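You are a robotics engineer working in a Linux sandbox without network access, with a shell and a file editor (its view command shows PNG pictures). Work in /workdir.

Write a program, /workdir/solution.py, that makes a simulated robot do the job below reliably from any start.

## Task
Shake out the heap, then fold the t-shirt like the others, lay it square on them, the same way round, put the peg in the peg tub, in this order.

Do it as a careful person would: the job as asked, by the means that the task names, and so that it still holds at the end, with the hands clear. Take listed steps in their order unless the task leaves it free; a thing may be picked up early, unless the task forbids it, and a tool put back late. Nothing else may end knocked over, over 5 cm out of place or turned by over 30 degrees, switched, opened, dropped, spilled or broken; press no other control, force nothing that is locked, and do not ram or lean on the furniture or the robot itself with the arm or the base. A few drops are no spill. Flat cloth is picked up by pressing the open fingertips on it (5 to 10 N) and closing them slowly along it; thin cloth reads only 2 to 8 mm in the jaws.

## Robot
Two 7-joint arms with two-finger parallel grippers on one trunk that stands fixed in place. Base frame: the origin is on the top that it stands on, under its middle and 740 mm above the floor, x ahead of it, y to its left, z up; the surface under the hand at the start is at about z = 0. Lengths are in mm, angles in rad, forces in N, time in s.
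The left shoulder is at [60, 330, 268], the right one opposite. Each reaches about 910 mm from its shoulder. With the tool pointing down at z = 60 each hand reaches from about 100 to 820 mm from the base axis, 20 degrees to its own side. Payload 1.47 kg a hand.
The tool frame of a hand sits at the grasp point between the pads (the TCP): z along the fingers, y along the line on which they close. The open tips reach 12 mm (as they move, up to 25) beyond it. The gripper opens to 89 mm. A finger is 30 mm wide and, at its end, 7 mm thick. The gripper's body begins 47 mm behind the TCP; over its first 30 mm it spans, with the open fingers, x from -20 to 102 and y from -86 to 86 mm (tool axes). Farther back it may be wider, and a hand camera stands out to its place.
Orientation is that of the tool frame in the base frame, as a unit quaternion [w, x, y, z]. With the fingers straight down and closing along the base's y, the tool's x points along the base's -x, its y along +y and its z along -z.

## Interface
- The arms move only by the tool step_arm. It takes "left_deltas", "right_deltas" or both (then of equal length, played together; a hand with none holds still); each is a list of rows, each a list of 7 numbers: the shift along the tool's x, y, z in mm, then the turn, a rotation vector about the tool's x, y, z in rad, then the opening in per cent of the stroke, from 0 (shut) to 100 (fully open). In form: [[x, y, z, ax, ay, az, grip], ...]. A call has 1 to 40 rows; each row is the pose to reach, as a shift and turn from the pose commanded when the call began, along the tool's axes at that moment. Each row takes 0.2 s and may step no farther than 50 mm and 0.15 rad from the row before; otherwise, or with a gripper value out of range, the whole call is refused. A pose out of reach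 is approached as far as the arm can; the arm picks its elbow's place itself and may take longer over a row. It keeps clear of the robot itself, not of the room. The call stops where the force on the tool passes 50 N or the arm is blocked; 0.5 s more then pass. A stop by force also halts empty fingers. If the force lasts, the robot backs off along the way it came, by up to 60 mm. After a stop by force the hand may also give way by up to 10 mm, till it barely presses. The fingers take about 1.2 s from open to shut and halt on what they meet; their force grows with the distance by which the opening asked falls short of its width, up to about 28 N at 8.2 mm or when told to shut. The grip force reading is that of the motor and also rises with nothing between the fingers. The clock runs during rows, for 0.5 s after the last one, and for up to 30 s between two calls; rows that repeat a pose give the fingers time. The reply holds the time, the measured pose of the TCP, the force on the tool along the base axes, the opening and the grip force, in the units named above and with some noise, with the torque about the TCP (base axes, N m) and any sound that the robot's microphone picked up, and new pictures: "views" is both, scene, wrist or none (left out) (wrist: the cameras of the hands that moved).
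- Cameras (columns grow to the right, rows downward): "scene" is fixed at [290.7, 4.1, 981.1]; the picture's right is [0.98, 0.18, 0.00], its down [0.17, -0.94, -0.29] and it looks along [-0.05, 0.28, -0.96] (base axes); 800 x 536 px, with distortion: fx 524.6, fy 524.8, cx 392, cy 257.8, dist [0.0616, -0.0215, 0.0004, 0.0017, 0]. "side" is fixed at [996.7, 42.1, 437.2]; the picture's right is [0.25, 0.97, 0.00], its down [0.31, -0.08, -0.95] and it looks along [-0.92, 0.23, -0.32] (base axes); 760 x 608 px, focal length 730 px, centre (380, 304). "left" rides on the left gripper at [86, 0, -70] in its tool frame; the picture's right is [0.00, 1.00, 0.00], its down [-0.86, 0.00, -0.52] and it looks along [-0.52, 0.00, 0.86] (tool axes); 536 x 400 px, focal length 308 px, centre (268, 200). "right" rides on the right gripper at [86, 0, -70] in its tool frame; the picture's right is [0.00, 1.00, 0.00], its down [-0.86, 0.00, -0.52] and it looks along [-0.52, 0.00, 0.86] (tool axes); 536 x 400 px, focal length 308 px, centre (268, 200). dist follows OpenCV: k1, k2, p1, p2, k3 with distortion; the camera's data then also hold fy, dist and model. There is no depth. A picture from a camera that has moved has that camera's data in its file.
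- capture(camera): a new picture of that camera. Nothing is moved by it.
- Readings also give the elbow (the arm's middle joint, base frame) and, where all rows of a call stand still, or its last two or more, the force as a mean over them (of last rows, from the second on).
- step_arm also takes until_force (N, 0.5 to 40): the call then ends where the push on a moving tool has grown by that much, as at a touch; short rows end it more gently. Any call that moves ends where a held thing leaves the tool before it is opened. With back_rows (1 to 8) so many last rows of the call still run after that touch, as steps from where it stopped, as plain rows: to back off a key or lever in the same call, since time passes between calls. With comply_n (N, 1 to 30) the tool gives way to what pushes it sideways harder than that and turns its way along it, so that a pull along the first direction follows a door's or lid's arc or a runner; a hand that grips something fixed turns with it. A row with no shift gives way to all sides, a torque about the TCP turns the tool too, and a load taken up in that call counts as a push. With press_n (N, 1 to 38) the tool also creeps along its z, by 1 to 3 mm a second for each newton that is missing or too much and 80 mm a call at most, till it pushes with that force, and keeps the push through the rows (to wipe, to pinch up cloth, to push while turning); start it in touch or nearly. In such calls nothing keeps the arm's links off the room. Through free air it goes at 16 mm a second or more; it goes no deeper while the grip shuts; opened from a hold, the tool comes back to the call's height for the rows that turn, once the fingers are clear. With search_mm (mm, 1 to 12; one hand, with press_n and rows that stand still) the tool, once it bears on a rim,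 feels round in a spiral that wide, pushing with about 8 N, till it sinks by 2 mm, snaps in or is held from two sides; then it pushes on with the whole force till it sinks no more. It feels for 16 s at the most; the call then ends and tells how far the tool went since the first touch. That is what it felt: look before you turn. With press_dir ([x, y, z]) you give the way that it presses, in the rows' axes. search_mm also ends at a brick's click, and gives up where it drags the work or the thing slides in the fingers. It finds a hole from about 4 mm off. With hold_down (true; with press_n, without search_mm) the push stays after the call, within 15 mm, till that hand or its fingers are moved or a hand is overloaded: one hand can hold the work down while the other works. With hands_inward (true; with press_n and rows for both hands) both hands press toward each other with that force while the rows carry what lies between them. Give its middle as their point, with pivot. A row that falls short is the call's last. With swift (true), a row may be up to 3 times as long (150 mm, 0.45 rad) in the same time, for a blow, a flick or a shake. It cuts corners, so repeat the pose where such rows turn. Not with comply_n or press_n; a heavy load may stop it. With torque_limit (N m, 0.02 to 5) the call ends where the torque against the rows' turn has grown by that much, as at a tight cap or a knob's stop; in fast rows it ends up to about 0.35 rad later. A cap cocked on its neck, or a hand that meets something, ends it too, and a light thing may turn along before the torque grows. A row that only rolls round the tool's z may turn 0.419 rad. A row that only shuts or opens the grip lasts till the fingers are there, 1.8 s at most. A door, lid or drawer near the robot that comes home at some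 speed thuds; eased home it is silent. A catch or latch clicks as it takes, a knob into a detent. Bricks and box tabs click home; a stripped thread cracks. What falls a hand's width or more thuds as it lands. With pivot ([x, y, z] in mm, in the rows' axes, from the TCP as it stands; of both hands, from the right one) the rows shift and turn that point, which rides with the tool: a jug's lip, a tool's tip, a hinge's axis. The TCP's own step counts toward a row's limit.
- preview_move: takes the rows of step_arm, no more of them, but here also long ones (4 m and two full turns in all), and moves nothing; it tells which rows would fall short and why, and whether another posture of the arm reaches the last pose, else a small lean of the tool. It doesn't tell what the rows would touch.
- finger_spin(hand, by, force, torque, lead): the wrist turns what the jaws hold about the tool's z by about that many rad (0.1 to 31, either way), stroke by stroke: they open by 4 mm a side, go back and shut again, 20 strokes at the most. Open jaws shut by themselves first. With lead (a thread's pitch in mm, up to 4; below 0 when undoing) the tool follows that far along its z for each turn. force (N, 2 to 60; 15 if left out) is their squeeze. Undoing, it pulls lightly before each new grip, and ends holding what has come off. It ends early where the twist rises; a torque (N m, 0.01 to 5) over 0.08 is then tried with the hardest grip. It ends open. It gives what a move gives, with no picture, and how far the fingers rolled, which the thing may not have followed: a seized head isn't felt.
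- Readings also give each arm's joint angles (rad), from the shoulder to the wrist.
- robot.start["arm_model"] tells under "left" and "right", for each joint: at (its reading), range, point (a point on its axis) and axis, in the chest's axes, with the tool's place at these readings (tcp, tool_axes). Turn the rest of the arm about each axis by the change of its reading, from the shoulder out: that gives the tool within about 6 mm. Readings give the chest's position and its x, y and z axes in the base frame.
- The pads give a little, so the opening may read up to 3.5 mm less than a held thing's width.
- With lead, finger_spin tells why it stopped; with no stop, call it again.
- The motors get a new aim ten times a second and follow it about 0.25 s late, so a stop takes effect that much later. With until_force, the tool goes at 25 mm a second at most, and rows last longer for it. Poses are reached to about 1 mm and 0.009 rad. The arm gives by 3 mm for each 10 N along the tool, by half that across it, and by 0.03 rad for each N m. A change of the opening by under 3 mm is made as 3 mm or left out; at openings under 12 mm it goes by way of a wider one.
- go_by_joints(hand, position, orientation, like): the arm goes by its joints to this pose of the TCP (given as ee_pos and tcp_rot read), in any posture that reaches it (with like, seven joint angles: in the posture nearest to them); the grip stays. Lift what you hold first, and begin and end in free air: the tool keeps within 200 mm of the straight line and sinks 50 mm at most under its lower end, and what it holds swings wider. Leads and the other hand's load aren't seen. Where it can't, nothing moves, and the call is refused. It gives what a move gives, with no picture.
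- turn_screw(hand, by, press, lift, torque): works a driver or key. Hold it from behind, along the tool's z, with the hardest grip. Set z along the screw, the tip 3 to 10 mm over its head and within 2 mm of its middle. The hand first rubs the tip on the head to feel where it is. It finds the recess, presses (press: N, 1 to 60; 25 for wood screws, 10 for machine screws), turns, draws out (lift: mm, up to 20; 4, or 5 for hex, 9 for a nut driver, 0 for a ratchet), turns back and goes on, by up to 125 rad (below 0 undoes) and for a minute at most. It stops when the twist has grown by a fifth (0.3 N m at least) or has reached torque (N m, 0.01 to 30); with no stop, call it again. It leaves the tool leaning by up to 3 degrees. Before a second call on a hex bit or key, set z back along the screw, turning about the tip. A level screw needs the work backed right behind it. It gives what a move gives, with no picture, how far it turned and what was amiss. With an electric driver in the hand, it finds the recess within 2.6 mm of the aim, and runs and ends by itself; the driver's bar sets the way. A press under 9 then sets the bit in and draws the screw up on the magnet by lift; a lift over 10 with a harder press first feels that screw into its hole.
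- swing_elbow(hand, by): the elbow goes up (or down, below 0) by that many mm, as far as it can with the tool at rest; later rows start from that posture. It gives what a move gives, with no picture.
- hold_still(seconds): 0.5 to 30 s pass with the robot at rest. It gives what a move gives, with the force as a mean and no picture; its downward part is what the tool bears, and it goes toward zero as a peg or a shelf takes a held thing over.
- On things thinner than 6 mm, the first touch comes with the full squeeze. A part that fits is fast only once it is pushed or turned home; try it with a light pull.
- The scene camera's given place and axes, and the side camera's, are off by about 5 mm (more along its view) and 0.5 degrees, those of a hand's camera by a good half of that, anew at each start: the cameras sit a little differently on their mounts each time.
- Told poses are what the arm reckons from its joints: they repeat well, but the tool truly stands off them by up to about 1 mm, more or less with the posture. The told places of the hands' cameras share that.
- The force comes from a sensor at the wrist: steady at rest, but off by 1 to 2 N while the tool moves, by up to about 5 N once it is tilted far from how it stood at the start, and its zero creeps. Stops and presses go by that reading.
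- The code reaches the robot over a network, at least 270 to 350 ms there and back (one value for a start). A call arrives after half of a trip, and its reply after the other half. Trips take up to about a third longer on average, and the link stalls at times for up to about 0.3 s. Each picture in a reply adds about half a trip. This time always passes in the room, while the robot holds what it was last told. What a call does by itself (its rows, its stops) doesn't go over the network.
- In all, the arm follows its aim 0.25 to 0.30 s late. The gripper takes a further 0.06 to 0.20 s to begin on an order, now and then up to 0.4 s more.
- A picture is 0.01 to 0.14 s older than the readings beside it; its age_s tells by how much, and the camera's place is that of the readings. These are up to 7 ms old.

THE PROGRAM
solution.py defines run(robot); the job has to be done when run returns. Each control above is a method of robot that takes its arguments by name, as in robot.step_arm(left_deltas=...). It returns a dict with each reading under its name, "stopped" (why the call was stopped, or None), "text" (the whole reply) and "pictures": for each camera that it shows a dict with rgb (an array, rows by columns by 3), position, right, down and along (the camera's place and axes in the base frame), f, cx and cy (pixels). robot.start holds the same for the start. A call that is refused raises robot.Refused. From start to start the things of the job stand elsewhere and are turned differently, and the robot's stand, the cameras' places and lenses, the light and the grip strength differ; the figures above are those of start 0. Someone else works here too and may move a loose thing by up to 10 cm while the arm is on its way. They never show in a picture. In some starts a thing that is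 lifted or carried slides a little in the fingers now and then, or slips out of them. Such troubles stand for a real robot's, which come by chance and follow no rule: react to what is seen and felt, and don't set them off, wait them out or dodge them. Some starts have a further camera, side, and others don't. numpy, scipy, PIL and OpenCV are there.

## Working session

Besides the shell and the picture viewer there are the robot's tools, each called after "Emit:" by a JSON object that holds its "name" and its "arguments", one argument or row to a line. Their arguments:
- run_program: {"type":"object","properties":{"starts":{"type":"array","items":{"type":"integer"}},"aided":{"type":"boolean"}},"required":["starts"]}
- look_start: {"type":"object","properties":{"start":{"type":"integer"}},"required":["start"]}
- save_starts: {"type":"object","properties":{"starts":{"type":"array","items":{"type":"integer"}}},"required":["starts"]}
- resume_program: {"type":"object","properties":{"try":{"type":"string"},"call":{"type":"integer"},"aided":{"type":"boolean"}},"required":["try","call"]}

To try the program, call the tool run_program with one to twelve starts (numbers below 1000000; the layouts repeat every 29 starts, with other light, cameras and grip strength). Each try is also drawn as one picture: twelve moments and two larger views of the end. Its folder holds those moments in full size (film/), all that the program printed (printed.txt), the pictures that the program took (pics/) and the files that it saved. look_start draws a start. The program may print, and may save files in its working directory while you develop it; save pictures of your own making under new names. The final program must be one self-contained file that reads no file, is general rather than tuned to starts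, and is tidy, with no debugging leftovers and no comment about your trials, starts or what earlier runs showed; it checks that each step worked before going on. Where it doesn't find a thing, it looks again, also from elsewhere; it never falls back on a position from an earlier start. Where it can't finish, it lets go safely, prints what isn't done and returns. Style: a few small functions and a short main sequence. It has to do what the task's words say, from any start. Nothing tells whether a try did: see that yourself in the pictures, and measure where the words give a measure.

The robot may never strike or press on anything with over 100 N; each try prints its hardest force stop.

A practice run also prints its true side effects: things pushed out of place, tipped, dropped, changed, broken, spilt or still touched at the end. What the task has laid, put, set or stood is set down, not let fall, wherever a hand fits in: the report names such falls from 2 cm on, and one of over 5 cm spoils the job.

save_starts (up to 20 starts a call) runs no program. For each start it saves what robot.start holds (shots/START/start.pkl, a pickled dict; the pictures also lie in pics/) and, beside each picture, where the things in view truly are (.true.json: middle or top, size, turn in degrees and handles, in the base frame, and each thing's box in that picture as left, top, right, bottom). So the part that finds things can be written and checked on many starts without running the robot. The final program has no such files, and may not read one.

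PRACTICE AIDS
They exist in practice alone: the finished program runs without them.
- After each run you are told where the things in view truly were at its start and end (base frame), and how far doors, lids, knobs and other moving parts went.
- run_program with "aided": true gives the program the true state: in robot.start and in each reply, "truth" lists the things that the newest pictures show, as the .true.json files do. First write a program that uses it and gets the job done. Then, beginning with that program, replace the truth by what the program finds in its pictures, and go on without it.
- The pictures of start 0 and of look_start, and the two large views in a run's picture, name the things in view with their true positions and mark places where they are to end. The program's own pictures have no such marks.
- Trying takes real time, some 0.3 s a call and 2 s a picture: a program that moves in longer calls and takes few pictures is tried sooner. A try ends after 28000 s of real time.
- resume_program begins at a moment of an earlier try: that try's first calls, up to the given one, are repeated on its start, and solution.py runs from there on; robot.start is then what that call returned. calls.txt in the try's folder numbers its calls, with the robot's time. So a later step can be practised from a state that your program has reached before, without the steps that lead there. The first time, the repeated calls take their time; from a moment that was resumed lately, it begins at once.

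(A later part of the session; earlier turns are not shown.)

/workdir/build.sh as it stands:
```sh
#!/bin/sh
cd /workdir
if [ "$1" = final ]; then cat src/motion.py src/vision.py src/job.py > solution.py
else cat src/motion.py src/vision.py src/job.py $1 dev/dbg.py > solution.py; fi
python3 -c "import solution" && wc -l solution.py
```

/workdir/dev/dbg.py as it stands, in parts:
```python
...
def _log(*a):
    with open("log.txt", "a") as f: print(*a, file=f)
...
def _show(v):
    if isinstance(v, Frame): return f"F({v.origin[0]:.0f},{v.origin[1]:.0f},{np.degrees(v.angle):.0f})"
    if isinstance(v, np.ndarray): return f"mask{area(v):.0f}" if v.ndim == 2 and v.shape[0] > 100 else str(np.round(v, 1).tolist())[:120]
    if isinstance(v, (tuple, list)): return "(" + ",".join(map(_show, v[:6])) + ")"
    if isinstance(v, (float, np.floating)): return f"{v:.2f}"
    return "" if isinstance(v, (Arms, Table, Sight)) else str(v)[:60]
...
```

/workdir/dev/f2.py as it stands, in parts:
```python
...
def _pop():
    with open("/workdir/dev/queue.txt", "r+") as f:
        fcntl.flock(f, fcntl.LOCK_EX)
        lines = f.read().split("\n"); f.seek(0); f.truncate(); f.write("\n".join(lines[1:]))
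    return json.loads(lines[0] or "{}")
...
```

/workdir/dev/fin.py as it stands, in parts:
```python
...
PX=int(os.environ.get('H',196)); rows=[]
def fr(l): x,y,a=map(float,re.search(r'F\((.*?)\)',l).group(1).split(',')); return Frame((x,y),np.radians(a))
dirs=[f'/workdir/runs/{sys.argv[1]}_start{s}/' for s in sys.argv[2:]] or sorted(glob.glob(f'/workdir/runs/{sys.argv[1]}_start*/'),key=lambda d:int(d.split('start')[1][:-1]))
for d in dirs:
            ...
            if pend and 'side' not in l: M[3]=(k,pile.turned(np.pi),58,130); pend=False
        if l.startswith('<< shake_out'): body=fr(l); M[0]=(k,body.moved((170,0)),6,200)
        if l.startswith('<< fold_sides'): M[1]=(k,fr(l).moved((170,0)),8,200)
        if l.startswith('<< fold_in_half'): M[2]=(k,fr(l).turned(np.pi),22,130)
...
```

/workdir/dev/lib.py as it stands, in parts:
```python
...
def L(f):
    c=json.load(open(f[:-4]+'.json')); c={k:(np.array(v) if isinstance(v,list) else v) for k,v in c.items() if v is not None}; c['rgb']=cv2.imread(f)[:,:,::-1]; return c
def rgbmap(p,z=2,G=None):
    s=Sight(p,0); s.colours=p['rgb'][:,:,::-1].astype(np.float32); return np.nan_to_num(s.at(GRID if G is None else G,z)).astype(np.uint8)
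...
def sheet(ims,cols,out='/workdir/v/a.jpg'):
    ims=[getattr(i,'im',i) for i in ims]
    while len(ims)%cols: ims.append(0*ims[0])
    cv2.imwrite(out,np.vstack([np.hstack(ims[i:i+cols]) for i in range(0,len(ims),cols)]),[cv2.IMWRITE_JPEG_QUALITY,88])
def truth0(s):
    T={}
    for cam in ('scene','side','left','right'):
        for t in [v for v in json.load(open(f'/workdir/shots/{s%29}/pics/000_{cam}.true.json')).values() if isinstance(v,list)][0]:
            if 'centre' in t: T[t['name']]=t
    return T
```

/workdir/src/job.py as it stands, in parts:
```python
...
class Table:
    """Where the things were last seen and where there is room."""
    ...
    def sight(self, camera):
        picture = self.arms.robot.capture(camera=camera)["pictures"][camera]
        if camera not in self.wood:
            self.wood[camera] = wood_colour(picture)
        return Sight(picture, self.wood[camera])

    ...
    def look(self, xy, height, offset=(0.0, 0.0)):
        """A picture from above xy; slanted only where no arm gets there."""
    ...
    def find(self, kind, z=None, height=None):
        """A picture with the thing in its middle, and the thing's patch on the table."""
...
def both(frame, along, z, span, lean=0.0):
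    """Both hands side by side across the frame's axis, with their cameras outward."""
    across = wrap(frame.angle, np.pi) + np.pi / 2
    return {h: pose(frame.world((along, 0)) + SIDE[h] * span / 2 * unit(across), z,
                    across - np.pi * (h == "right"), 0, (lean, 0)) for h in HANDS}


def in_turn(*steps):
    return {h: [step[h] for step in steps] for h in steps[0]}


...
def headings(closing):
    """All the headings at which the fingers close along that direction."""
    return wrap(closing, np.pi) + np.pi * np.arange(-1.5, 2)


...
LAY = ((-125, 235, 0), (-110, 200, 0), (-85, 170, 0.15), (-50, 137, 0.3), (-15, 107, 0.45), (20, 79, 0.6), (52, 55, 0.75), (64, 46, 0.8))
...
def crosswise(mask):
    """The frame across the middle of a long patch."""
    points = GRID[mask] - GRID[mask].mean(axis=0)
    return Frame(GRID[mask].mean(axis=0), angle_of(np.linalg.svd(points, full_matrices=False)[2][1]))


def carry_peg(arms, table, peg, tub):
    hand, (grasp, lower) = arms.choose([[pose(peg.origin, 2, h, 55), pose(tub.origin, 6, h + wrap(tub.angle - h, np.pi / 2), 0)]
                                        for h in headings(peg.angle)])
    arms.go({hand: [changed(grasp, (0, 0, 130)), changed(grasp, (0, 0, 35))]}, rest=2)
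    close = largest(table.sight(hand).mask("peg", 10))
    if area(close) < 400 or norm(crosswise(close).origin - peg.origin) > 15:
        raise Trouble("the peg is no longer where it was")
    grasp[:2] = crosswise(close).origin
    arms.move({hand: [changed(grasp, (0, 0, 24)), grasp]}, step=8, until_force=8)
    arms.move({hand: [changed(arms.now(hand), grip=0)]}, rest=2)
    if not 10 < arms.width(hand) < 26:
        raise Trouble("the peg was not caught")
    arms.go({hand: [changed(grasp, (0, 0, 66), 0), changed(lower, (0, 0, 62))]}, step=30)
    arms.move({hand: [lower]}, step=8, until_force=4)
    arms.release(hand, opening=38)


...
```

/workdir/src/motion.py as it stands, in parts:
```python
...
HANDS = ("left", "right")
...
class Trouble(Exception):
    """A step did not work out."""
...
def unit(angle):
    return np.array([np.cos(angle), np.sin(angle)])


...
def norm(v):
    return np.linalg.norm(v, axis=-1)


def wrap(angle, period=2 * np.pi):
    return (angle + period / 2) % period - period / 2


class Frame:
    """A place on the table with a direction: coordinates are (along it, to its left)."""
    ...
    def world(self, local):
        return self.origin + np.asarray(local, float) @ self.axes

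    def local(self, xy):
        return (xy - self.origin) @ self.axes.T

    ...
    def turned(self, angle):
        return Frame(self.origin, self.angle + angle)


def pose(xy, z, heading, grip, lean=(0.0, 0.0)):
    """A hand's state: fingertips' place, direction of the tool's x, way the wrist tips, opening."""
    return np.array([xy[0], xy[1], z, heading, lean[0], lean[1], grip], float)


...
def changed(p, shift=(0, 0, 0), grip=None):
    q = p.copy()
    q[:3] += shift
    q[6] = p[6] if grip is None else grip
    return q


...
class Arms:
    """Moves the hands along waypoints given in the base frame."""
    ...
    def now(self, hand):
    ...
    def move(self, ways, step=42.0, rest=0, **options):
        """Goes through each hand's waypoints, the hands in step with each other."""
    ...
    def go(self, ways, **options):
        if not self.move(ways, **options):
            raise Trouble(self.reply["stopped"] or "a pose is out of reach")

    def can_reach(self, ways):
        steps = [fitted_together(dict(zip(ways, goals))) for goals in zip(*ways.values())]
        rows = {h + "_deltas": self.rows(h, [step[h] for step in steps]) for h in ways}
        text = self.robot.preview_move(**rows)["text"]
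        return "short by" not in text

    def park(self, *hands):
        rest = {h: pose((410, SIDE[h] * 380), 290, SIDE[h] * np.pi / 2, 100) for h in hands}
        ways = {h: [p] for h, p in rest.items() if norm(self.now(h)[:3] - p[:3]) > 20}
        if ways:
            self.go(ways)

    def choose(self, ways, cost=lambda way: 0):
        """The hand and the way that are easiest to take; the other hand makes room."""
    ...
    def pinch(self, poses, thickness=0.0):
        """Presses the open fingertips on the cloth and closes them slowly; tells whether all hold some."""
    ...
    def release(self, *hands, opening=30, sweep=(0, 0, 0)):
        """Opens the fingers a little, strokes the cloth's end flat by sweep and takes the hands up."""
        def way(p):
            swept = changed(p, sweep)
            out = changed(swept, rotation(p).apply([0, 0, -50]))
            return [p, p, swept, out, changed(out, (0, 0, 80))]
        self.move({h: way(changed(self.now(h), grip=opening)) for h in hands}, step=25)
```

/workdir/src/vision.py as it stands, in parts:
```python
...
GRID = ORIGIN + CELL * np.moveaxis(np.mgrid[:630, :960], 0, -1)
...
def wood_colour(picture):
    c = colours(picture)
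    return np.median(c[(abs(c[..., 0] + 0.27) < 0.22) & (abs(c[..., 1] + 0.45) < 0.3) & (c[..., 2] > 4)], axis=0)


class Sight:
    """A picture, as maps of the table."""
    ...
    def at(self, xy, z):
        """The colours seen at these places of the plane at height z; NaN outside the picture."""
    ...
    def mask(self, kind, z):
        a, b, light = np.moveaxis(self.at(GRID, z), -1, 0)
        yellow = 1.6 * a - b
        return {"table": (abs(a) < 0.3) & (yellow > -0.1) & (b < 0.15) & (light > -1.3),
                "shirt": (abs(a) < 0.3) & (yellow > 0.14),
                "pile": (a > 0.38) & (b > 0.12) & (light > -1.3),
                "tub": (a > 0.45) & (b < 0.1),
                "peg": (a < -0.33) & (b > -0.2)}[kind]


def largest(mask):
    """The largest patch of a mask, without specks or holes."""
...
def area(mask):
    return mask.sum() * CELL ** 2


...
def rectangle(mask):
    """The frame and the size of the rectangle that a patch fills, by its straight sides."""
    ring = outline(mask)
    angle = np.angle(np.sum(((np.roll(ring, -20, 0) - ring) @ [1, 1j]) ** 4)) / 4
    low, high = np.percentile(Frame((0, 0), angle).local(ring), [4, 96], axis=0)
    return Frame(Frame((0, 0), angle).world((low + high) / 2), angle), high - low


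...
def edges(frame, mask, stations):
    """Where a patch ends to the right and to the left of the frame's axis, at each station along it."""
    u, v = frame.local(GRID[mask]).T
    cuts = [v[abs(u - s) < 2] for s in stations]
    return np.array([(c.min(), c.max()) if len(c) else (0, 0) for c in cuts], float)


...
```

View /workdir/v/a.jpg

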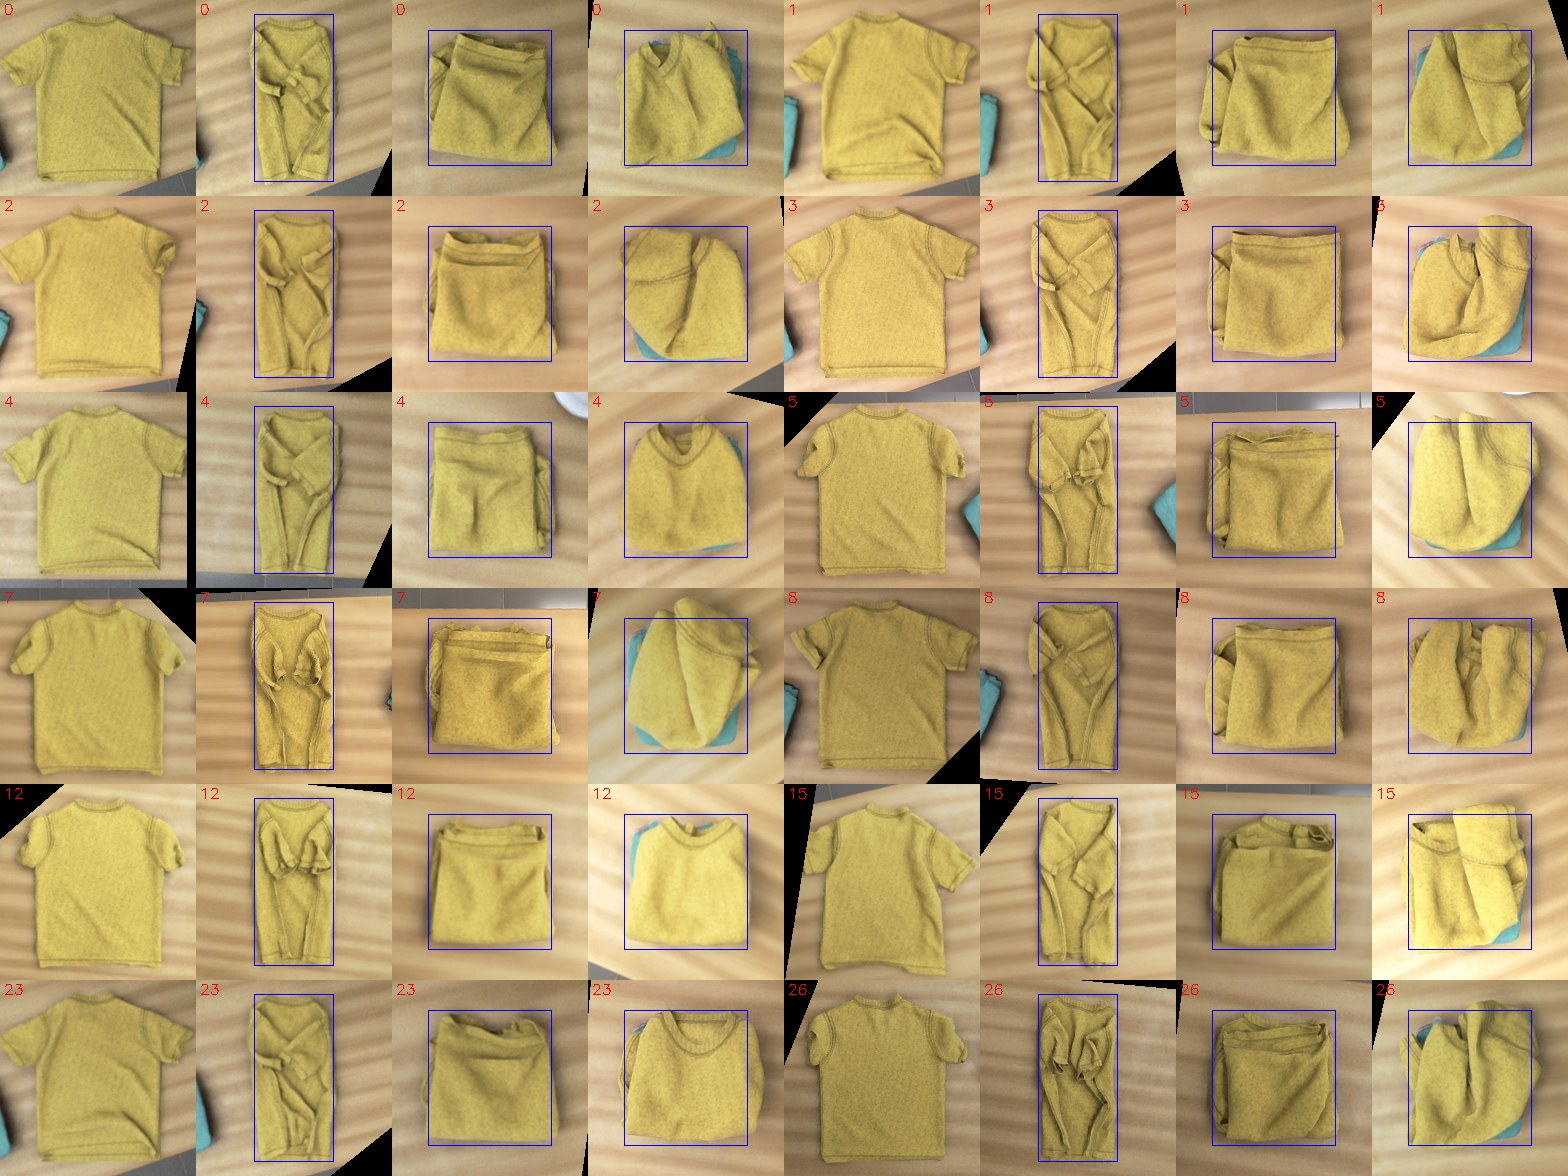

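```bash
cd /workdir; python3 - <<'E'
import cv2,glob,numpy as np
ims=[]
for s in (0,1,2,3,4,5,7,8,12,15,23,26):
    im=cv2.imread(f'runs/019_start{s}/hang.jpg')
    if im is None: continue
    hsv=cv2.cvtColor(im,cv2.COLOR_BGR2HSV); im=cv2.copyMakeBorder(im,150,150,150,150,0)
    m=(hsv[...,0]>21)&(hsv[...,0]<35)&(hsv[...,1]>120); y,x=np.median(np.argwhere(m),axis=0).astype(int)
    c=im[y:y+300,x:x+300].copy(); cv2.putText(c,str(s),(3,20),0,.7,(0,0,255),2); ims.append(c)
while len(ims)%4: ims.append(0*ims[0])
cv2.imwrite('v/a.jpg',np.vstack([np.hstack(ims[i:i+4]) for i in range(0,len(ims),4)]))
E
```

```text
(no output)
```

View /workdir/v/a.jpg

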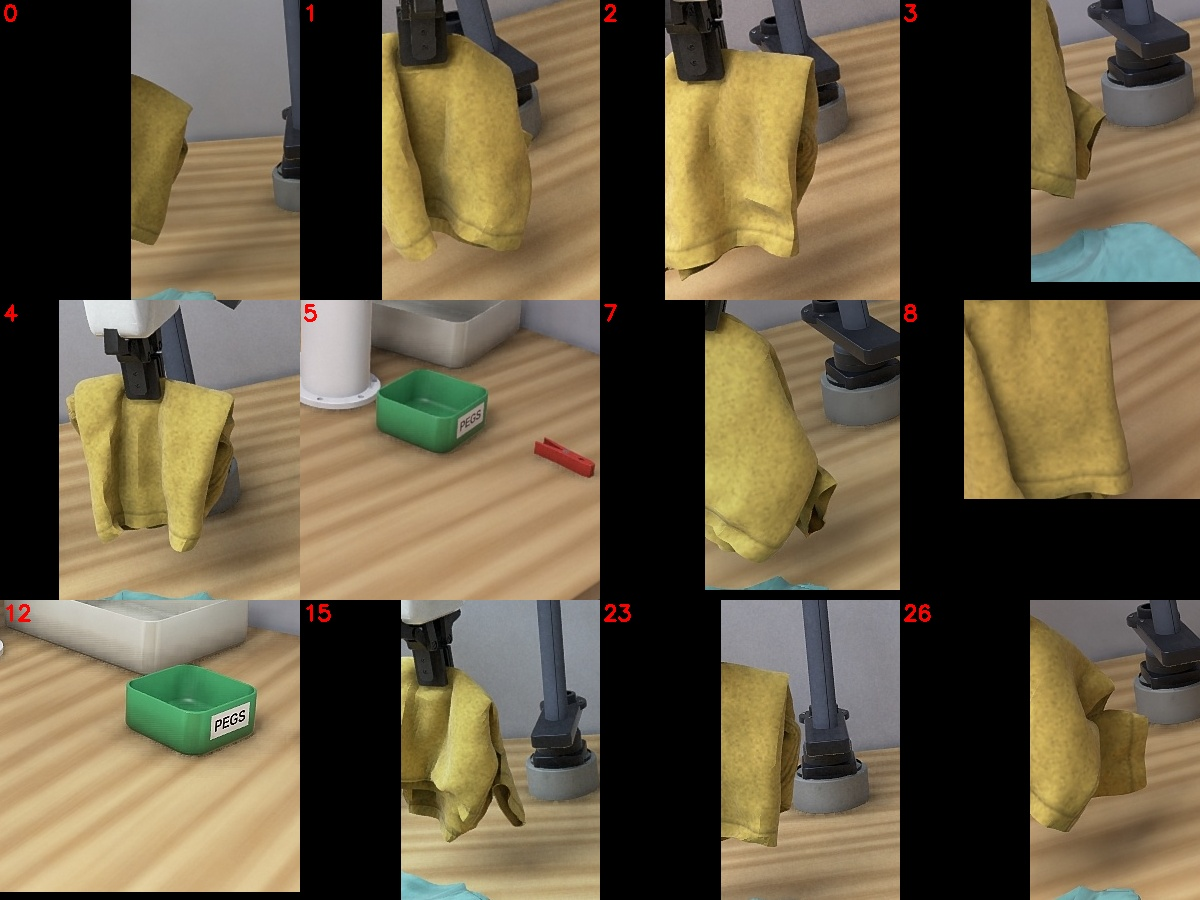

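```bash
cd /workdir
for s in 1 7 26 2; do echo == $s; grep -B7 ">> stack" runs/019_start$s/log.txt | cut -c1-110 | grep -E "capture|stack"; done; grep -A14 ">> put_peg" runs/019_start0/log.txt | cut -c1-130; grep -A9 ">> carry_peg" runs/019_start0/log.txt | cut -c1-130 | head -12; python3 - <<'E'
exec(open('/workdir/dev/lib.py').read())
for s in range(29):
    T=truth0(s)
    p=T.get('folded teal t-shirt'); print(s, p and (p['centre'][:2], p['yaw']-90), end='; ')
E
```

```text
== 1
87 capture {'camera': 'right'}
89 capture {'camera': 'right'}
>> stack (,F(287,83,-14),161.47,F(368,-183,-18))
== 7
103 capture {'camera': 'right'}
>> stack (,F(406,9,180),163.01,F(317,-282,-34))
== 26
90 capture {'camera': 'right'}
>> stack (,F(461,104,187),163.99,F(442,-220,-9))
== 2
92 capture {'camera': 'right'}
>> stack (,F(288,79,-2),163.55,F(405,-210,-29))
>> put_peg (,)
98 step 303.9 l[316, -56, 194] F[-0.4, -0.1, 0.3] w88.9 e[102, 342, 563]  [[305, -236, 44], [248, -138, 45], [394, -151, 54], [397
99 capture {'camera': 'left'}
100 step 305.8 l[316, -56, 293] F[-0.4, -0.2, 0.0] w88.9 e[104, 378, 559]  [[305, -236, 44], [248, -138, 45], [394, -151, 54], [39
101 step 309.0 l[411, 380, 317] F[-0.2, -0.2, 0.1] w88.9 e[38, 552, 465]  [[305, -236, 44], [248, -138, 45], [394, -151, 54], [397
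102 step 311.5 r[395, -271, 193] F[0.5, -0.8, -0.3] w88.9 e[15, -387, 557]  [[305, -236, 44], [248, -138, 45], [394, -151, 54], [3
103 capture {'camera': 'right'}
104 step 313.6 r[395, -270, 293] F[0.7, -1.0, -0.2] w88.9 e[-3, -397, 551]  [[305, -236, 44], [248, -138, 45], [394, -151, 54], [3
105 step 318.1 r[454, -109, 194] F[0.5, 0.1, 0.1] w88.9 e[141, -268, 548]  [[305, -236, 44], [248, -138, 45], [394, -151, 54], [39
106 capture {'camera': 'right'}
107 step 320.0 r[454, -110, 293] F[0.4, -0.6, 0.2] w88.9 e[131, -280, 553]  [[305, -236, 44], [248, -138, 45], [394, -151, 54], [3
108 step 324.3 r[409, -380, 316] F[0.1, -0.1, 0.5] w88.9 e[-17, -392, 549]  [[305, -236, 44], [248, -138, 45], [394, -151, 54], [3
109 step 327.6 l[269, 477, 266] F[-0.4, 0.1, 0.2] w88.9 e[-75, 496, 475]  [[305, -236, 44], [248, -138, 45], [394, -151, 54], [397
110 capture {'camera': 'left'}
== rectangle (F(217,509,-0),[106.6, 106.6])
>> carry_peg (,,F(387,451,-174),F(217,509,-0))
113 step 334.8 l[386, 450, 61] F[-0.3, -0.1, -0.1] w48.8 e[18, 525, 489]  [[305, -236, 44], [248, -138, 45], [394, -151, 54], [397
114 capture {'camera': 'left'}
!! carry_peg the peg is no longer where it was
115 step 339.1 l[387, 451, 191] F[-0.4, 0.0, -0.2] w48.8 e[-33, 515, 482] r[409, -379, 445] F[0.2, -0.1, 0.1] w48.8 e[9, -380, 557
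116 step 340.8 r[410, -380, 315] F[0.5, 0.1, 0.2] w88.9 e[-16, -391, 549]  [[305, -236, 44], [248, -138, 45], [394, -151, 54], [39
117 step 343.8 l[271, 487, 267] F[-0.2, -0.3, -0.1] w88.9 e[-78, 440, 508]  [[305, -236, 44], [248, -138, 45], [394, -151, 54], [3
118 capture {'camera': 'left'}
== rectangle (F(217,509,-0),[106.6, 106.6])
119 step 346.9 l[442, 429, 265] F[-0.6, 0.2, -0.1] w88.9 e[98, 350, 563]  [[305, -236, 44], [248, -138, 45], [394, -151, 54], [397
--
>> carry_peg (,,F(387,452,-173),F(217,509,-0))
0 ([354.0, -163.0], 6.0); 1 ([366.0, -183.0], -18.0); 2 ([407.0, -210.0], -29.0); 3 ([343.0, -175.0], 8.0); 4 ([283.0, -124.0], -31.0); 5 None; 6 ([333.0, -168.0], -36.0); 7 ([313.0, -280.0], -34.0); 8 ([416.0, -242.0], -14.0); 9 ([406.0, -173.0], -31.0); 10 None; 11 None; 12 None; 13 ([429.0, -232.0], 30.0); 14 ([325.0, -233.0], -28.0); 15 ([388.0, -134.0], -24.0); 16 None; 17 ([316.0, -228.0], 25.0); 18 None; 19 ([409.0, -289.0], 18.0); 20 ([395.0, -274.0], 13.0); 21 ([335.0, -255.0], -14.0); 22 ([369.0, -176.0], -14.0); 23 ([417.0, -110.0], 4.0); 24 ([323.0, -229.0], -9.0); 25 ([348.0, -254.0], -23.0); 26 ([439.0, -221.0], -9.0); 27 None; 28 ([418.0, -164.0], 12.0); 
```

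```bash
cd /workdir && python3 - <<'E'
exec(open('/workdir/dev/lib.py').read())
ims=[]
for s in (0,1,8,26,2,3):
    d=f'runs/019_start{s}/'; lines=open(d+'log.txt').read().split('\n'); caps=[l for l in lines if ' capture ' in l]
    fs=[f for f in sorted(glob.glob(d+'pics/*.png')) if not os.path.basename(f).startswith('000')][-len(caps):]
    k=-1; n=0
    for l in lines:
        if ' capture ' in l:k+=1
        if l.startswith('>> carry_peg'): j=k+1; last=l
    p=L(fs[j]); w=wood_colour(L([f for f in fs if 'left' in f][0])); S=Sight(p,w); m=largest(S.mask('peg',10))
    print(s,last,area(m),crosswise(m).origin if m.any() else None, w, wood_colour(p)); ims.append(cv2.resize(p['rgb'][:,:,::-1],None,fx=.7,fy=.7))
sheet(ims,3)
E
```

```text
0 >> carry_peg (,,F(387,451,-173),F(217,509,-0)) 189.0 [384.08928571 476.71428571] [-0.11710215 -0.28045893  5.037471  ] [-0.11439037 -0.2686317   5.0141444 ]
1 >> carry_peg (,,F(370,374,34),F(251,488,1)) 414.0 [358.22282609 387.14673913] [-0.1750269  -0.30146408  5.03193   ] [-0.17374134 -0.29241562  4.914041  ]
8 >> carry_peg (,,F(467,417,178),F(306,344,-14)) 272.25 [467.97520661 439.19008264] [-0.18251514 -0.26391125  4.7762656 ] [-0.17996025 -0.25207663  4.776222  ]
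26 >> carry_peg (,,F(434,339,38),F(272,452,4)) 362.25 [423.51242236 350.23602484] [-0.15582967 -0.27520108  4.789618  ] [-0.15263176 -0.25670528  4.831878  ]
2 >> carry_peg (,,F(425,403,156),F(271,508,-4)) 708.75 [425.0952381  405.24761905] [-0.18577242 -0.27343464  5.0432205 ] [-0.1869297 -0.2651124  4.989484 ]
3 >> carry_peg (,,F(403,425,72),F(284,459,0)) 893.25 [400.00881612 425.50881612] [-0.20056725 -0.2388432   5.159122  ] [-0.20229244 -0.23198986  5.078811  ]
```

View /workdir/v/a.jpg

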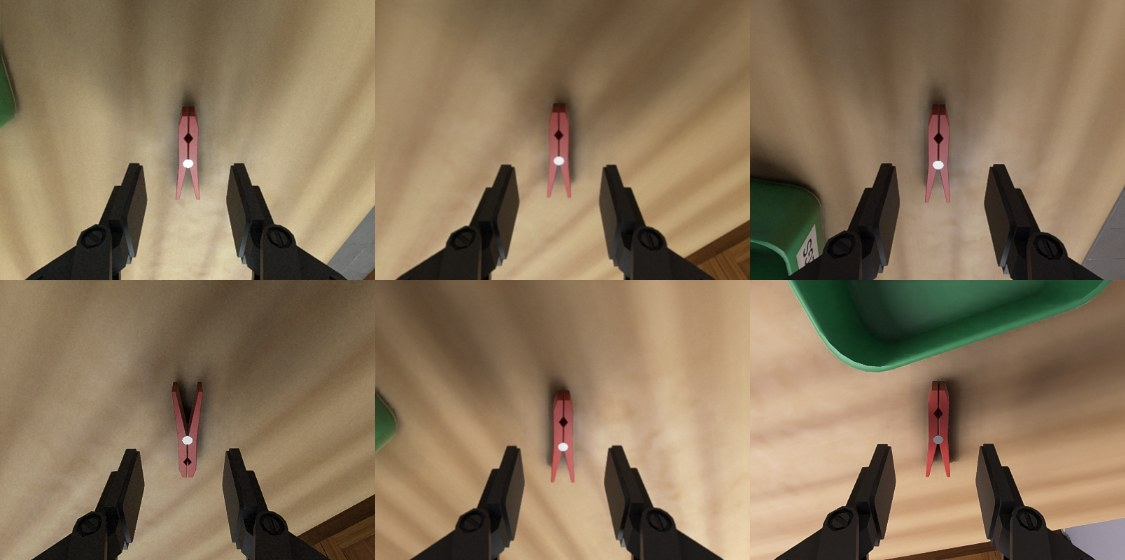

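```bash
cd /workdir && python3 - <<'E'
exec(open('/workdir/dev/lib.py').read())
import matplotlib
E
python3 - <<'E'
exec(open('/workdir/dev/lib.py').read())
np.set_printoptions(precision=2,suppress=True)
for s in (0,1,8,26,2,3):
    d=f'runs/019_start{s}/'; lines=open(d+'log.txt').read().split('\n'); caps=[l for l in lines if ' capture ' in l]
    fs=[f for f in sorted(glob.glob(d+'pics/*.png')) if not os.path.basename(f).startswith('000')][-len(caps):]
    k=-1
    for l in lines:
        if ' capture ' in l:k+=1
        if l.startswith('>> carry_peg'): j=k+1
        if l.startswith('>> stack'): jp=k
    W={c:wood_colour(L([f for f in fs if c in f][0])) for c in ('left','right')}
    def S(j): return Sight(L(fs[j]),W['left' if 'left' in fs[j] else 'right'])
    out=[]
    for jj in (j,j-1,jp):
        a,b,l=np.moveaxis(S(jj).at(GRID,10),-1,0); y=1.6*a-b
        m=largest((a<-0.15)&(y<-0.35)); m0=largest(S(jj).mask('peg',10))
        out.append(f"{area(m0):.0f}/{area(m):.0f} {np.nanmedian([a[m],b[m],l[m]],axis=1) if m.any() else ''}")
    print(s,*out,sep=' | ')
E
```

```text
0 | 189/896 [-0.24  0.28 -0.24] | 855/1123 [-0.48  0.17 -0.61] | 0/0 
1 | 414/882 [-0.35  0.27 -0.45] | 803/1107 [-0.48  0.16 -0.54] | 0/0 
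8 | 272/1078 [-0.27  0.28 -0.17] | 938/1132 [-0.5   0.17 -0.59] | 0/0 
26 | 362/1064 [-0.35  0.26 -0.42] | 871/1071 [-0.56  0.19 -0.54] | 0/0 
2 | 709/938 [-0.43  0.26 -0.49] | 839/1127 [-0.48  0.17 -0.66] | 0/0 
3 | 893/1046 [-0.66  0.21 -1.12] | 1066/1202 [-0.58  0.19 -0.76] | 0/0 Traceback (most recent call last):
  File "<stdin>", line 2, in <module>
ModuleNotFoundError: No module named 'matplotlib'
```

```bash
cd /workdir && python3 - <<'E'
s=open('src/vision.py').read()
s=s.replace('"peg": (a < -0.33) & (b > -0.2)}','"peg": (a < -0.15) & (yellow < -0.35)}')
open('src/vision.py','w').write(s)
s=open('src/job.py').read()
s=s.replace('across - np.pi * (h == "right"), 0, (lean, 0))','across - np.pi * (h == "right"), 0, lean * frame.axes[0])')
s=s.replace('''    close = largest(table.sight(hand).mask("peg", 10))
    if area(close) < 400 or norm(crosswise(close).origin - peg.origin) > 15:
        raise Trouble("the peg is no longer where it was")
    grasp[:2] = crosswise(close).origin
''','''    if area(table.sight(hand).mask("peg", 10) & (abs(peg.local(GRID)) < (16, 45)).all(axis=-1)) < 600:
        raise Trouble("the peg is no longer where it was")
''')
open('src/job.py','w').write(s)
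E
cat > dev/f3.py <<'E'

def stack1(arms, packet, size, pile, lean=0.8, bite=55, inset=10, end=64):
    length = size[0]
    def way(heading, turn):
        lift = [pose(packet.world((length / 2 - back, 0)), z, heading, 0, -k * lean * packet.axes[0]) for back, z, k in ((inset, 0, 0), (15, 85, 0.6), (30, 200, 1))]
        a, b = lift[-1][:2], pile.world((-120, 0))
        over = [pose(a + (b - a) * k, 225, heading + turn * k, 0, -lean * unit(packet.angle + turn * k)) for k in np.linspace(0.2, 1, 5)]
        return lift + over + [pose(pile.world((s + end - 64, 0)), z, heading + turn, 0, lean * pile.axes[0]) for s, z, _ in LAY[1:]]
    turn = wrap(pile.angle + np.pi - packet.angle)
    hand, way = arms.choose([way(h, t) for h in headings(packet.angle) for t in (turn, turn - 2 * np.pi * np.sign(turn))])
    if not arms.pinch({hand: changed(way[0], grip=bite)}, thickness=4):
        raise Trouble("the folded shirt was not caught")
    arms.go({hand: way[1:8]}, step=30, rest=3)
    arms.go({hand: way[8:]}, step=20)
    arms.release(hand)

def turn_round(arms, packet, place, force=4):
    turn = wrap(np.pi - packet.angle)
    hand, (first, last) = arms.choose([[pose(packet.origin, 0, h, 100), pose(place, 0, h + t, 100)]
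                                       for h in headings(packet.angle + np.pi / 2) for t in (turn, turn - 2 * np.pi * np.sign(turn))])
    arms.go({hand: [changed(first, (0, 0, 130)), changed(first, (0, 0, 20))]})
    arms.move({hand: [changed(first, (0, 0, -12))]}, step=8, until_force=2)
    arms.move({hand: [changed(last, (0, 0, arms.now(hand)[2]))]}, step=15, press_n=force)
    arms.go({hand: [changed(arms.now(hand), (0, 0, 100))]})

def stack2(arms, packet, size, pile, bite=50, inset=10, end=64, lean=0.7, margin=50):
    span = size[1] - margin
    lift = [both(packet, size[0] / 2 - back, z, span) for back, z in ((inset, 0), (30, 85), (110, 225))]
    lay = [both(pile, s + end - 64, z, span, lean) for s, z, _ in LAY]
    arms.park(*HANDS)
    if not arms.pinch({h: changed(p, grip=bite) for h, p in lift[0].items()}, thickness=4):
        raise Trouble("the folded shirt was not caught")
    arms.go(in_turn(*lift[1:]), step=30)
    arms.can_reach(in_turn(*lay))
    arms.go(in_turn(lay[0]), step=30, rest=3)
    arms.go(in_turn(*lay[1:]), step=20)
    arms.release(*HANDS)

def measure(table, angle):
    frame, size = rectangle(table.find("shirt", z=22, height=400)[1])
    turns = int(np.round(wrap(angle - frame.angle) / (np.pi / 2)))
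    return frame.turned(turns * np.pi / 2), np.roll(size, turns)

def run(robot):
    P = _pop(); _log("PARAMS", P)
    arms = Arms(robot); table = Table(arms)
    x, y, a = P.pop("packet"); table.seen["shirt"] = norm(GRID - (x, y)) < 80
    px, py, pa = P.pop("pile"); pile = Frame((px, py), np.radians(pa))
    packet, size = measure(table, np.radians(a))
    _log("<< fold_in_half", _show(packet))
    if P.pop("two", 0):
        if np.cos(packet.angle) > 0:
            place = packet.world((-0, 0)) + (100, 0)
            turn_round(arms, packet, place, P.pop("force", 4)); table.seen["shirt"] = norm(GRID - place) < 80
            packet, size = measure(table, np.pi)
            _log("<< fold_in_half", _show(packet))
        _log(">> stack", _show(pile)); stack2(arms, packet, size, pile, **P)
    else:
        _log(">> stack", _show(pile)); stack1(arms, packet, size, pile, **P)
    _log("<< stack")
    arms.park(*HANDS)
    table.look(pile.origin, 420)
E
cat dev/f2.py dev/f3.py > dev/f23.py
cat > dev/queue.txt <<'E'
{"packet":[287,83,-14],"pile":[368,-183,-18]}
{"packet":[287,83,-14],"pile":[368,-183,-18],"two":1}
E
./build.sh dev/f23.py
```

```text
866 solution.py
```

Emit:
{"name": "resume_program", "arguments": {
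  "try": "019_start1",
  "call": 89,
  "aided": true
}}

```text
start 1: the program ran to its end; ended at 299 s after 13 calls; force stops 0; side effects: none; picture: runs/020_start1/film.png
truly, at the start (base frame, mm): yellow t-shirt middle [342.0, 98.0, 32.0], its own corners (two of the hem, then the upper outer ends) [[287.0, 62.0, 2.0], [326.0, 77.0, 2.0], [421.0, 49.0, 4.0], [306.0, 190.0, 1.0]], the middle of its top edge [422.0, 143.0, 9.0], 25% lying open; peg middle [413.0, 447.0, 8.0], turned -132.0 degrees; peg tub top [250.0, 490.0, 4.0], turned 91.0 degrees; peg tub middle [250.0, 490.0, 25.0], turned 91.0 degrees; folded teal t-shirt middle [366.0, -183.0, 30.0], turned 72.0 degrees; folded pink t-shirt middle [357.0, -177.0, 10.0], turned 69.0 degrees
truly, at the end (base frame, mm): yellow t-shirt middle [364.0, -183.0, 56.0], its own corners (two of the hem, then the upper outer ends) [[300.0, -184.0, 57.0], [314.0, -165.0, 44.0], [307.0, -103.0, 40.0], [406.0, -175.0, 60.0]], the middle of its top edge [281.0, -152.0, 47.0], 30% lying open; peg middle [413.0, 447.0, 8.0], turned -132.0 degrees; peg tub top [250.0, 490.0, 4.0], turned 91.0 degrees; folded teal t-shirt middle [367.0, -184.0, 30.0], turned 72.0 degrees; folded pink t-shirt middle [359.0, -178.0, 10.0], turned 69.0 degrees; peg tub middle [250.0, 490.0, 25.0], turned 91.0 degrees
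```

Emit:
{"name": "resume_program", "arguments": {
  "try": "019_start1",
  "call": 89,
  "aided": true
}}

```text
start 1: the program ran to its end; ended at 324 s after 21 calls; force stops 0; side effects: none; picture: runs/021_start1/film.png
truly, at the start (base frame, mm): yellow t-shirt middle [342.0, 98.0, 32.0], its own corners (two of the hem, then the upper outer ends) [[287.0, 62.0, 2.0], [326.0, 77.0, 2.0], [421.0, 49.0, 4.0], [306.0, 190.0, 1.0]], the middle of its top edge [422.0, 143.0, 9.0], 25% lying open; peg middle [413.0, 447.0, 8.0], turned -132.0 degrees; peg tub top [250.0, 490.0, 4.0], turned 91.0 degrees; peg tub middle [250.0, 490.0, 25.0], turned 91.0 degrees; folded teal t-shirt middle [366.0, -183.0, 30.0], turned 72.0 degrees; folded pink t-shirt middle [357.0, -177.0, 10.0], turned 69.0 degrees
truly, at the end (base frame, mm): yellow t-shirt middle [378.0, -192.0, 52.0], its own corners (two of the hem, then the upper outer ends) [[296.0, -216.0, 51.0], [315.0, -138.0, 56.0], [395.0, -167.0, 54.0], [385.0, -179.0, 47.0]], the middle of its top edge [288.0, -167.0, 42.0], 32% lying open; peg middle [413.0, 447.0, 8.0], turned -132.0 degrees; peg tub top [250.0, 490.0, 4.0], turned 91.0 degrees; folded teal t-shirt middle [365.0, -185.0, 30.0], turned 73.0 degrees; folded pink t-shirt middle [357.0, -178.0, 10.0], turned 70.0 degrees; peg tub middle [250.0, 490.0, 25.0], turned 91.0 degrees
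```

```bash
cd /workdir; cat > dev/rv.py <<'E'
# rv.py runs.. : packet(s), hang, result
exec(open('/workdir/dev/lib.py').read())
PX=260; rows=[]
def fr(l): x,y,a=map(float,re.search(r'F\((.*?)\)',l).group(1).split(',')); return Frame((x,y),np.radians(a))
for r in sys.argv[1:]:
    d=glob.glob(f'/workdir/runs/{r}_start*/')[0]; lines=open(d+'log.txt').read().split('\n'); caps=[l for l in lines if ' capture ' in l]
    fs=[f for f in sorted(glob.glob(d+'pics/*.png'))][-len(caps):]; k=-1; M=[]; pend=False
    for l in lines:
        if ' capture ' in l:
            k+=1
            if pend and 'side' not in l: M.append((k,pile.turned(np.pi),58)); pend=False
        if l.startswith('<< fold_in_half'): M.append((k,fr(l).turned(np.pi),22))
        if l.startswith('>> stack'): pile=fr(l[l.rindex('F('):])
        if l.startswith('<< stack'): pend=True
    ims=[]
    for k,F,z in M[-2:]:
        p=L(fs[k]); half=130; S=2*half/PX; im=rgbmap(p,z,F.world(half-S*np.moveaxis(np.mgrid[:PX,:PX],0,-1))).copy()
        cv2.rectangle(im,(int((half-81.5)/S),int((half-89)/S)),(int((half+81.5)/S),int((half+89)/S)),(255,0,0),1); cv2.putText(im,r,(3,14),0,.5,(0,0,255)); ims.append(im)
    im=cv2.imread(d+'hang.jpg'); ims.insert(1,cv2.resize(im[150:550,0:400],(PX,PX)) if im is not None else 0*ims[0])
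    while len(ims)<3: ims.append(0*ims[0])
    rows+=ims; print(r,lines[0],[l[-110:] for l in lines if 'top' in l][-1:])
sheet(rows,6)
E
python3 dev/rv.py 020 021; cut -c1-200 runs/021_start1/log.txt
```

```text
020 PARAMS {'packet': [287, 83, -14], 'pile': [368, -183, -18]} ['w89.0 e[-1, -258, 550]  [[300, -184, 57], [314, -165, 44], [307, -103, 40], [406, -175, 60]] open 0.3 top 86.0']
021 PARAMS {'packet': [287, 83, -14], 'pile': [368, -183, -18], 'two': 1} ['88.3 e[81, -355, 564]  [[296, -216, 51], [315, -138, 56], [395, -167, 54], [385, -179, 47]] open 0.32 top 74.0']
PARAMS {'packet': [287, 83, -14], 'pile': [368, -183, -18], 'two': 1}
1 step 262.1 r[288, 142, 306] F[0.1, 0.1, -0.7] w88.3 e[181, -180, 495]  [[233, 123, 7], [204, 90, 10], [313, 55, 11], [314, 58, 15]] open 0.31 top 39.0
2 capture {'camera': 'right'}
== rectangle (F(287,83,-14),[162.3, 194.6])
<< fold_in_half F(287,83,-14)
3 step 266.6 r[286, 84, 45] F[0.2, -0.2, 0.3] w88.3 e[221, -261, 509]  [[233, 123, 7], [204, 90, 10], [313, 55, 11], [314, 58, 15]] open 0.31 top 39.0
4 step 268.7 r[287, 84, 24] F[-0.4, 0.0, 1.5] w89.0 e[230, -253, 500] ["stopped in row 4 (right hand): the force on the tool changed by as much as was asked; the commanded pose now lies on the row's l
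5 step 275.0 r[387, 84, 22] F[-0.5, 0.1, 3.4] w89.0 e[319, -304, 412]  [[449, 52, 5], [468, 90, 10], [356, 109, 12], [358, 104, 14]] open 0.3 top 42.0
6 step 276.6 r[387, 83, 120] F[0.3, -0.3, -0.1] w88.3 e[295, -322, 450]  [[449, 52, 4], [468, 89, 9], [355, 107, 13], [358, 104, 15]] open 0.3 top 37.0
7 step 278.9 r[445, 84, 306] F[0.3, -0.2, -0.5] w88.3 e[291, -250, 438]  [[449, 52, 4], [468, 89, 9], [355, 107, 13], [358, 104, 15]] open 0.3 top 37.0
8 capture {'camera': 'right'}
== rectangle (F(388,88,-4),[161.4, 194.0])
<< fold_in_half F(388,88,-184)
>> stack F(368,-183,-18)
9 step 287.9 r[412, -380, 316] F[0.3, 0.7, -0.1] w88.3 e[-9, -443, 535]  [[449, 52, 4], [468, 89, 9], [355, 107, 13], [358, 104, 15]] open 0.3 top 37.0
10 step 292.0 l[323, 165, 36] F[-0.4, -0.3, 0.9] w44.8 e[68, 295, 564] r[312, 21, 36] F[-0.1, -0.1, 1.1] w44.5 e[99, -214, 539]  [[450, 51, 4], [468, 89, 9], [355, 107, 13], [358, 103, 15]] open 0.31 
11 step 300.7 l[325, 163, 33] F[0.2, -1.0, 6.8] w6.4 e[73, 296, 563] r[313, 22, 33] F[-0.6, -0.4, 6.8] w8.0 e[98, -211, 538]  [[438, 50, 4], [457, 91, 10], [345, 107, 14], [347, 104, 15]] open 0.29 to
12 step 303.5 l[421, 160, 246] F[-0.3, -0.4, -0.7] w6.1 e[24, 295, 561] r[412, 14, 247] F[0.2, -0.2, -0.6] w8.0 e[103, -271, 557]  [[429, 39, 94], [435, 120, 82], [416, 109, 184], [414, 99, 179]] open
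PREVIEW every row is in reach
13 step 307.3 l[287, -81, 255] F[2.4, -1.6, -1.2] w4.8 e[234, 240, 492] r[242, -218, 253] F[0.7, -0.3, 0.0] w7.7 e[30, -477, 525]  [[228, -192, 99], [250, -117, 93], [244, -122, 200], [242, -130, 189]
14 capture {'camera': 'side'}
15 step 312.3 l[461, -135, 70] F[-0.2, 0.6, 4.0] w4.8 e[299, 185, 369] r[421, -276, 66] F[-2.3, -0.8, 5.5] w8.0 e[233, -197, 471]  [[298, -214, 53], [321, -137, 56], [397, -167, 54], [384, -178, 48]] 
16 step 315.7 l[479, -132, 194] F[1.4, 0.0, -0.9] w26.9 e[277, 214, 436] r[452, -285, 182] F[0.5, -0.4, 0.1] w26.9 e[220, -221, 494]  [[296, -216, 51], [315, -138, 56], [395, -167, 54], [385, -179, 47
<< stack
17 step 319.9 l[409, 379, 315] F[-0.1, -0.3, -0.2] w89.0 e[-8, 284, 554] r[409, -380, 315] F[0.2, -0.5, -0.1] w88.3 e[0, -486, 514]  [[296, -216, 51], [315, -138, 56], [395, -167, 54], [385, -179, 47]
18 step 322.4 r[369, -124, 326] F[0.0, -0.3, -0.3] w88.3 e[81, -355, 564]  [[296, -216, 51], [315, -138, 56], [395, -167, 54], [385, -179, 47]] open 0.32 top 74.0
19 capture {'camera': 'right'}
20 capture {'camera': 'side'}
```

View /workdir/v/a.jpg

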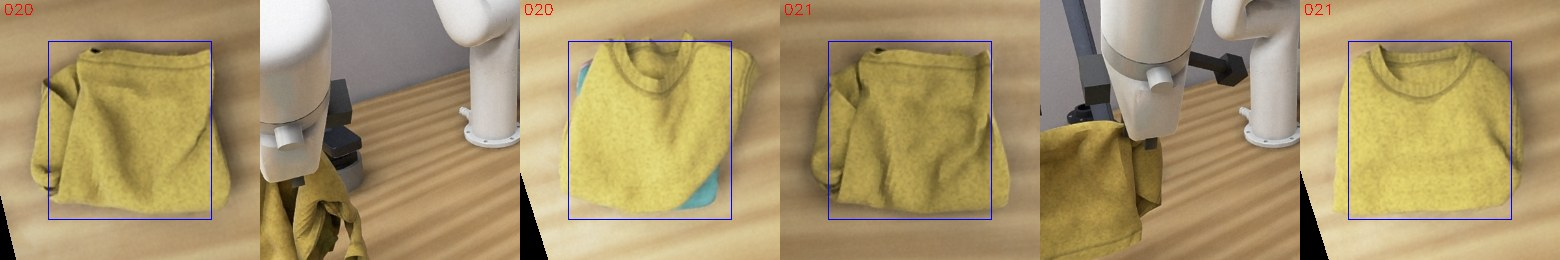

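```bash
cd /workdir
cat > dev/cal.py <<'E'
exec(open('/workdir/dev/lib.py').read())
def fr(l): x,y,a=map(float,re.search(r'F\((.*?)\)',l).group(1).split(',')); return Frame((x,y),np.radians(a))
st=np.array([12,50,100,150,200,240,280]); ims=[]
dirs=[f'/workdir/runs/{sys.argv[1]}_start{s}/' for s in sys.argv[2:]] or sorted(glob.glob(f'/workdir/runs/{sys.argv[1]}_start*/'),key=lambda d:int(d.split('start')[1][:-1]))
for d in dirs:
    r=d.split('start')[1][:-1]; lines=open(d+'log.txt').read().split('\n'); caps=[l for l in lines if ' capture ' in l]
    fs=[f for f in sorted(glob.glob(d+'pics/*.png')) if not os.path.basename(f).startswith('000')][-len(caps):]
    wood={c:wood_colour(L([f for f in fs if c in f][0])) for c in ('left','right')}
    k=-1; ks=[]; ops=[]
    for l in lines:
        if ' capture ' in l: k+=1
        if l.startswith('<< shake_out'): body=fr(l); ks=[]; ops=[]
        if l.startswith('>> fold_in '): ks.append(k); ops.append((body.local(fr(l).origin),float(re.findall(r'\),([\d.-]+)',l)[0])))
        if l.startswith(('<< fold_sides','!! fold_sides')): ks.append(k); break
    if len(ks)<5: continue
    E=[]
    for k in ks:
        p=L(fs[k]); m=largest(Sight(p,wood['left' if 'left' in fs[k] else 'right']).mask('shirt',8)); E.append(edges(body,m,st))
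        if os.environ.get('P'):
            S=400/200; im=rgbmap(p,8,body.world(np.moveaxis(np.mgrid[370:-30:-S,200:-200:-S],0,-1))).copy(); cv2.putText(im,r,(3,14),0,.5,(0,0,255)); ims.append(im)
    f=lambda v:' '.join(f'{x:4.0f}' for x in v); c=lambda e:e[1:3,0].mean()+128
    print(f"{r:>3} {'far ' if np.cos(body.angle)<0 else 'near'} L",f(E[2][:,1]-c(E[2])),"| W",f(np.diff(E[4])[:,0]),'| sleeves',*[f"({o[0]:.0f},{o[1]:.0f})d{dp:.0f}" for o,dp in ops[1::2]])
if ims: sheet(ims,int(os.environ.get('N',5)))
E
python3 dev/cal.py 019; python3 dev/cal.py 017;python3 dev/cal.py 018; P=1 N=5 python3 dev/cal.py 019 1 8 7 26 >/dev/null
```

```text
  0 far  L   65   67   73   74   73   76   80 | W  131  141  155  166  165  169  161 | sleeves (213,181)d97 (209,-177)d100
  1 far  L   67   71   75   79   77   86   84 | W  130  138  151  168  186  184  169 | sleeves (225,179)d95 (210,-181)d107
  2 far  L   60   65   74   78   79   82   83 | W  139  147  157  166  169  174  167 | sleeves (212,182)d100 (232,-157)d79
  3 far  L   65   66   67   67   66   73   78 | W  145  150  157  160  176  179  170 | sleeves (213,181)d96 (212,-185)d104
  4 far  L   72   72   78   81   78   80   80 | W  132  138  148  154  166  170  162 | sleeves (217,188)d104 (204,-176)d102
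  5 near L   70   70   71   71   85   86   83 | W  150  150  156  158  173  168  161 | sleeves (213,169)d90 (223,-152)d68
  7 near L   64   69   70   69   68   68   67 | W  155  158  165  165  165  164  152 | sleeves (203,171)d97 (212,-162)d72
  8 far  L   67   70   76   79   84   91   91 | W  140  147  156  168  182  186  176 | sleeves (240,173)d85 (211,-177)d109
 12 near L   61   68   74   80   81   79   77 | W  144  150  161  170  169  167  158 | sleeves (225,136)d59 (214,-152)d69
 15 near L   75   79   79   76   71   77   77 | W  151  155  153  157  167  162  150 | sleeves (210,178)d92 (179,-166)d99
 23 far  L   60   63   71   73   76   85   81 | W  143  151  165  169  169  172  162 | sleeves (218,188)d105 (214,-175)d105
 26 near L   68   69   73   74   81   83   82 | W  149  150  152  150  152  156  152 | sleeves (232,151)d64 (211,-146)d71
  0 far  L   74   79   78   78   78   73   77 | W  162  169  174  172  170  169  167 | sleeves (215,189)d103 (219,-185)d103
  6 near L   75   78   81   83   83   81   78 | W  158  162  171  173  170  168  155 | sleeves (209,173)d86 (222,-141)d61
```

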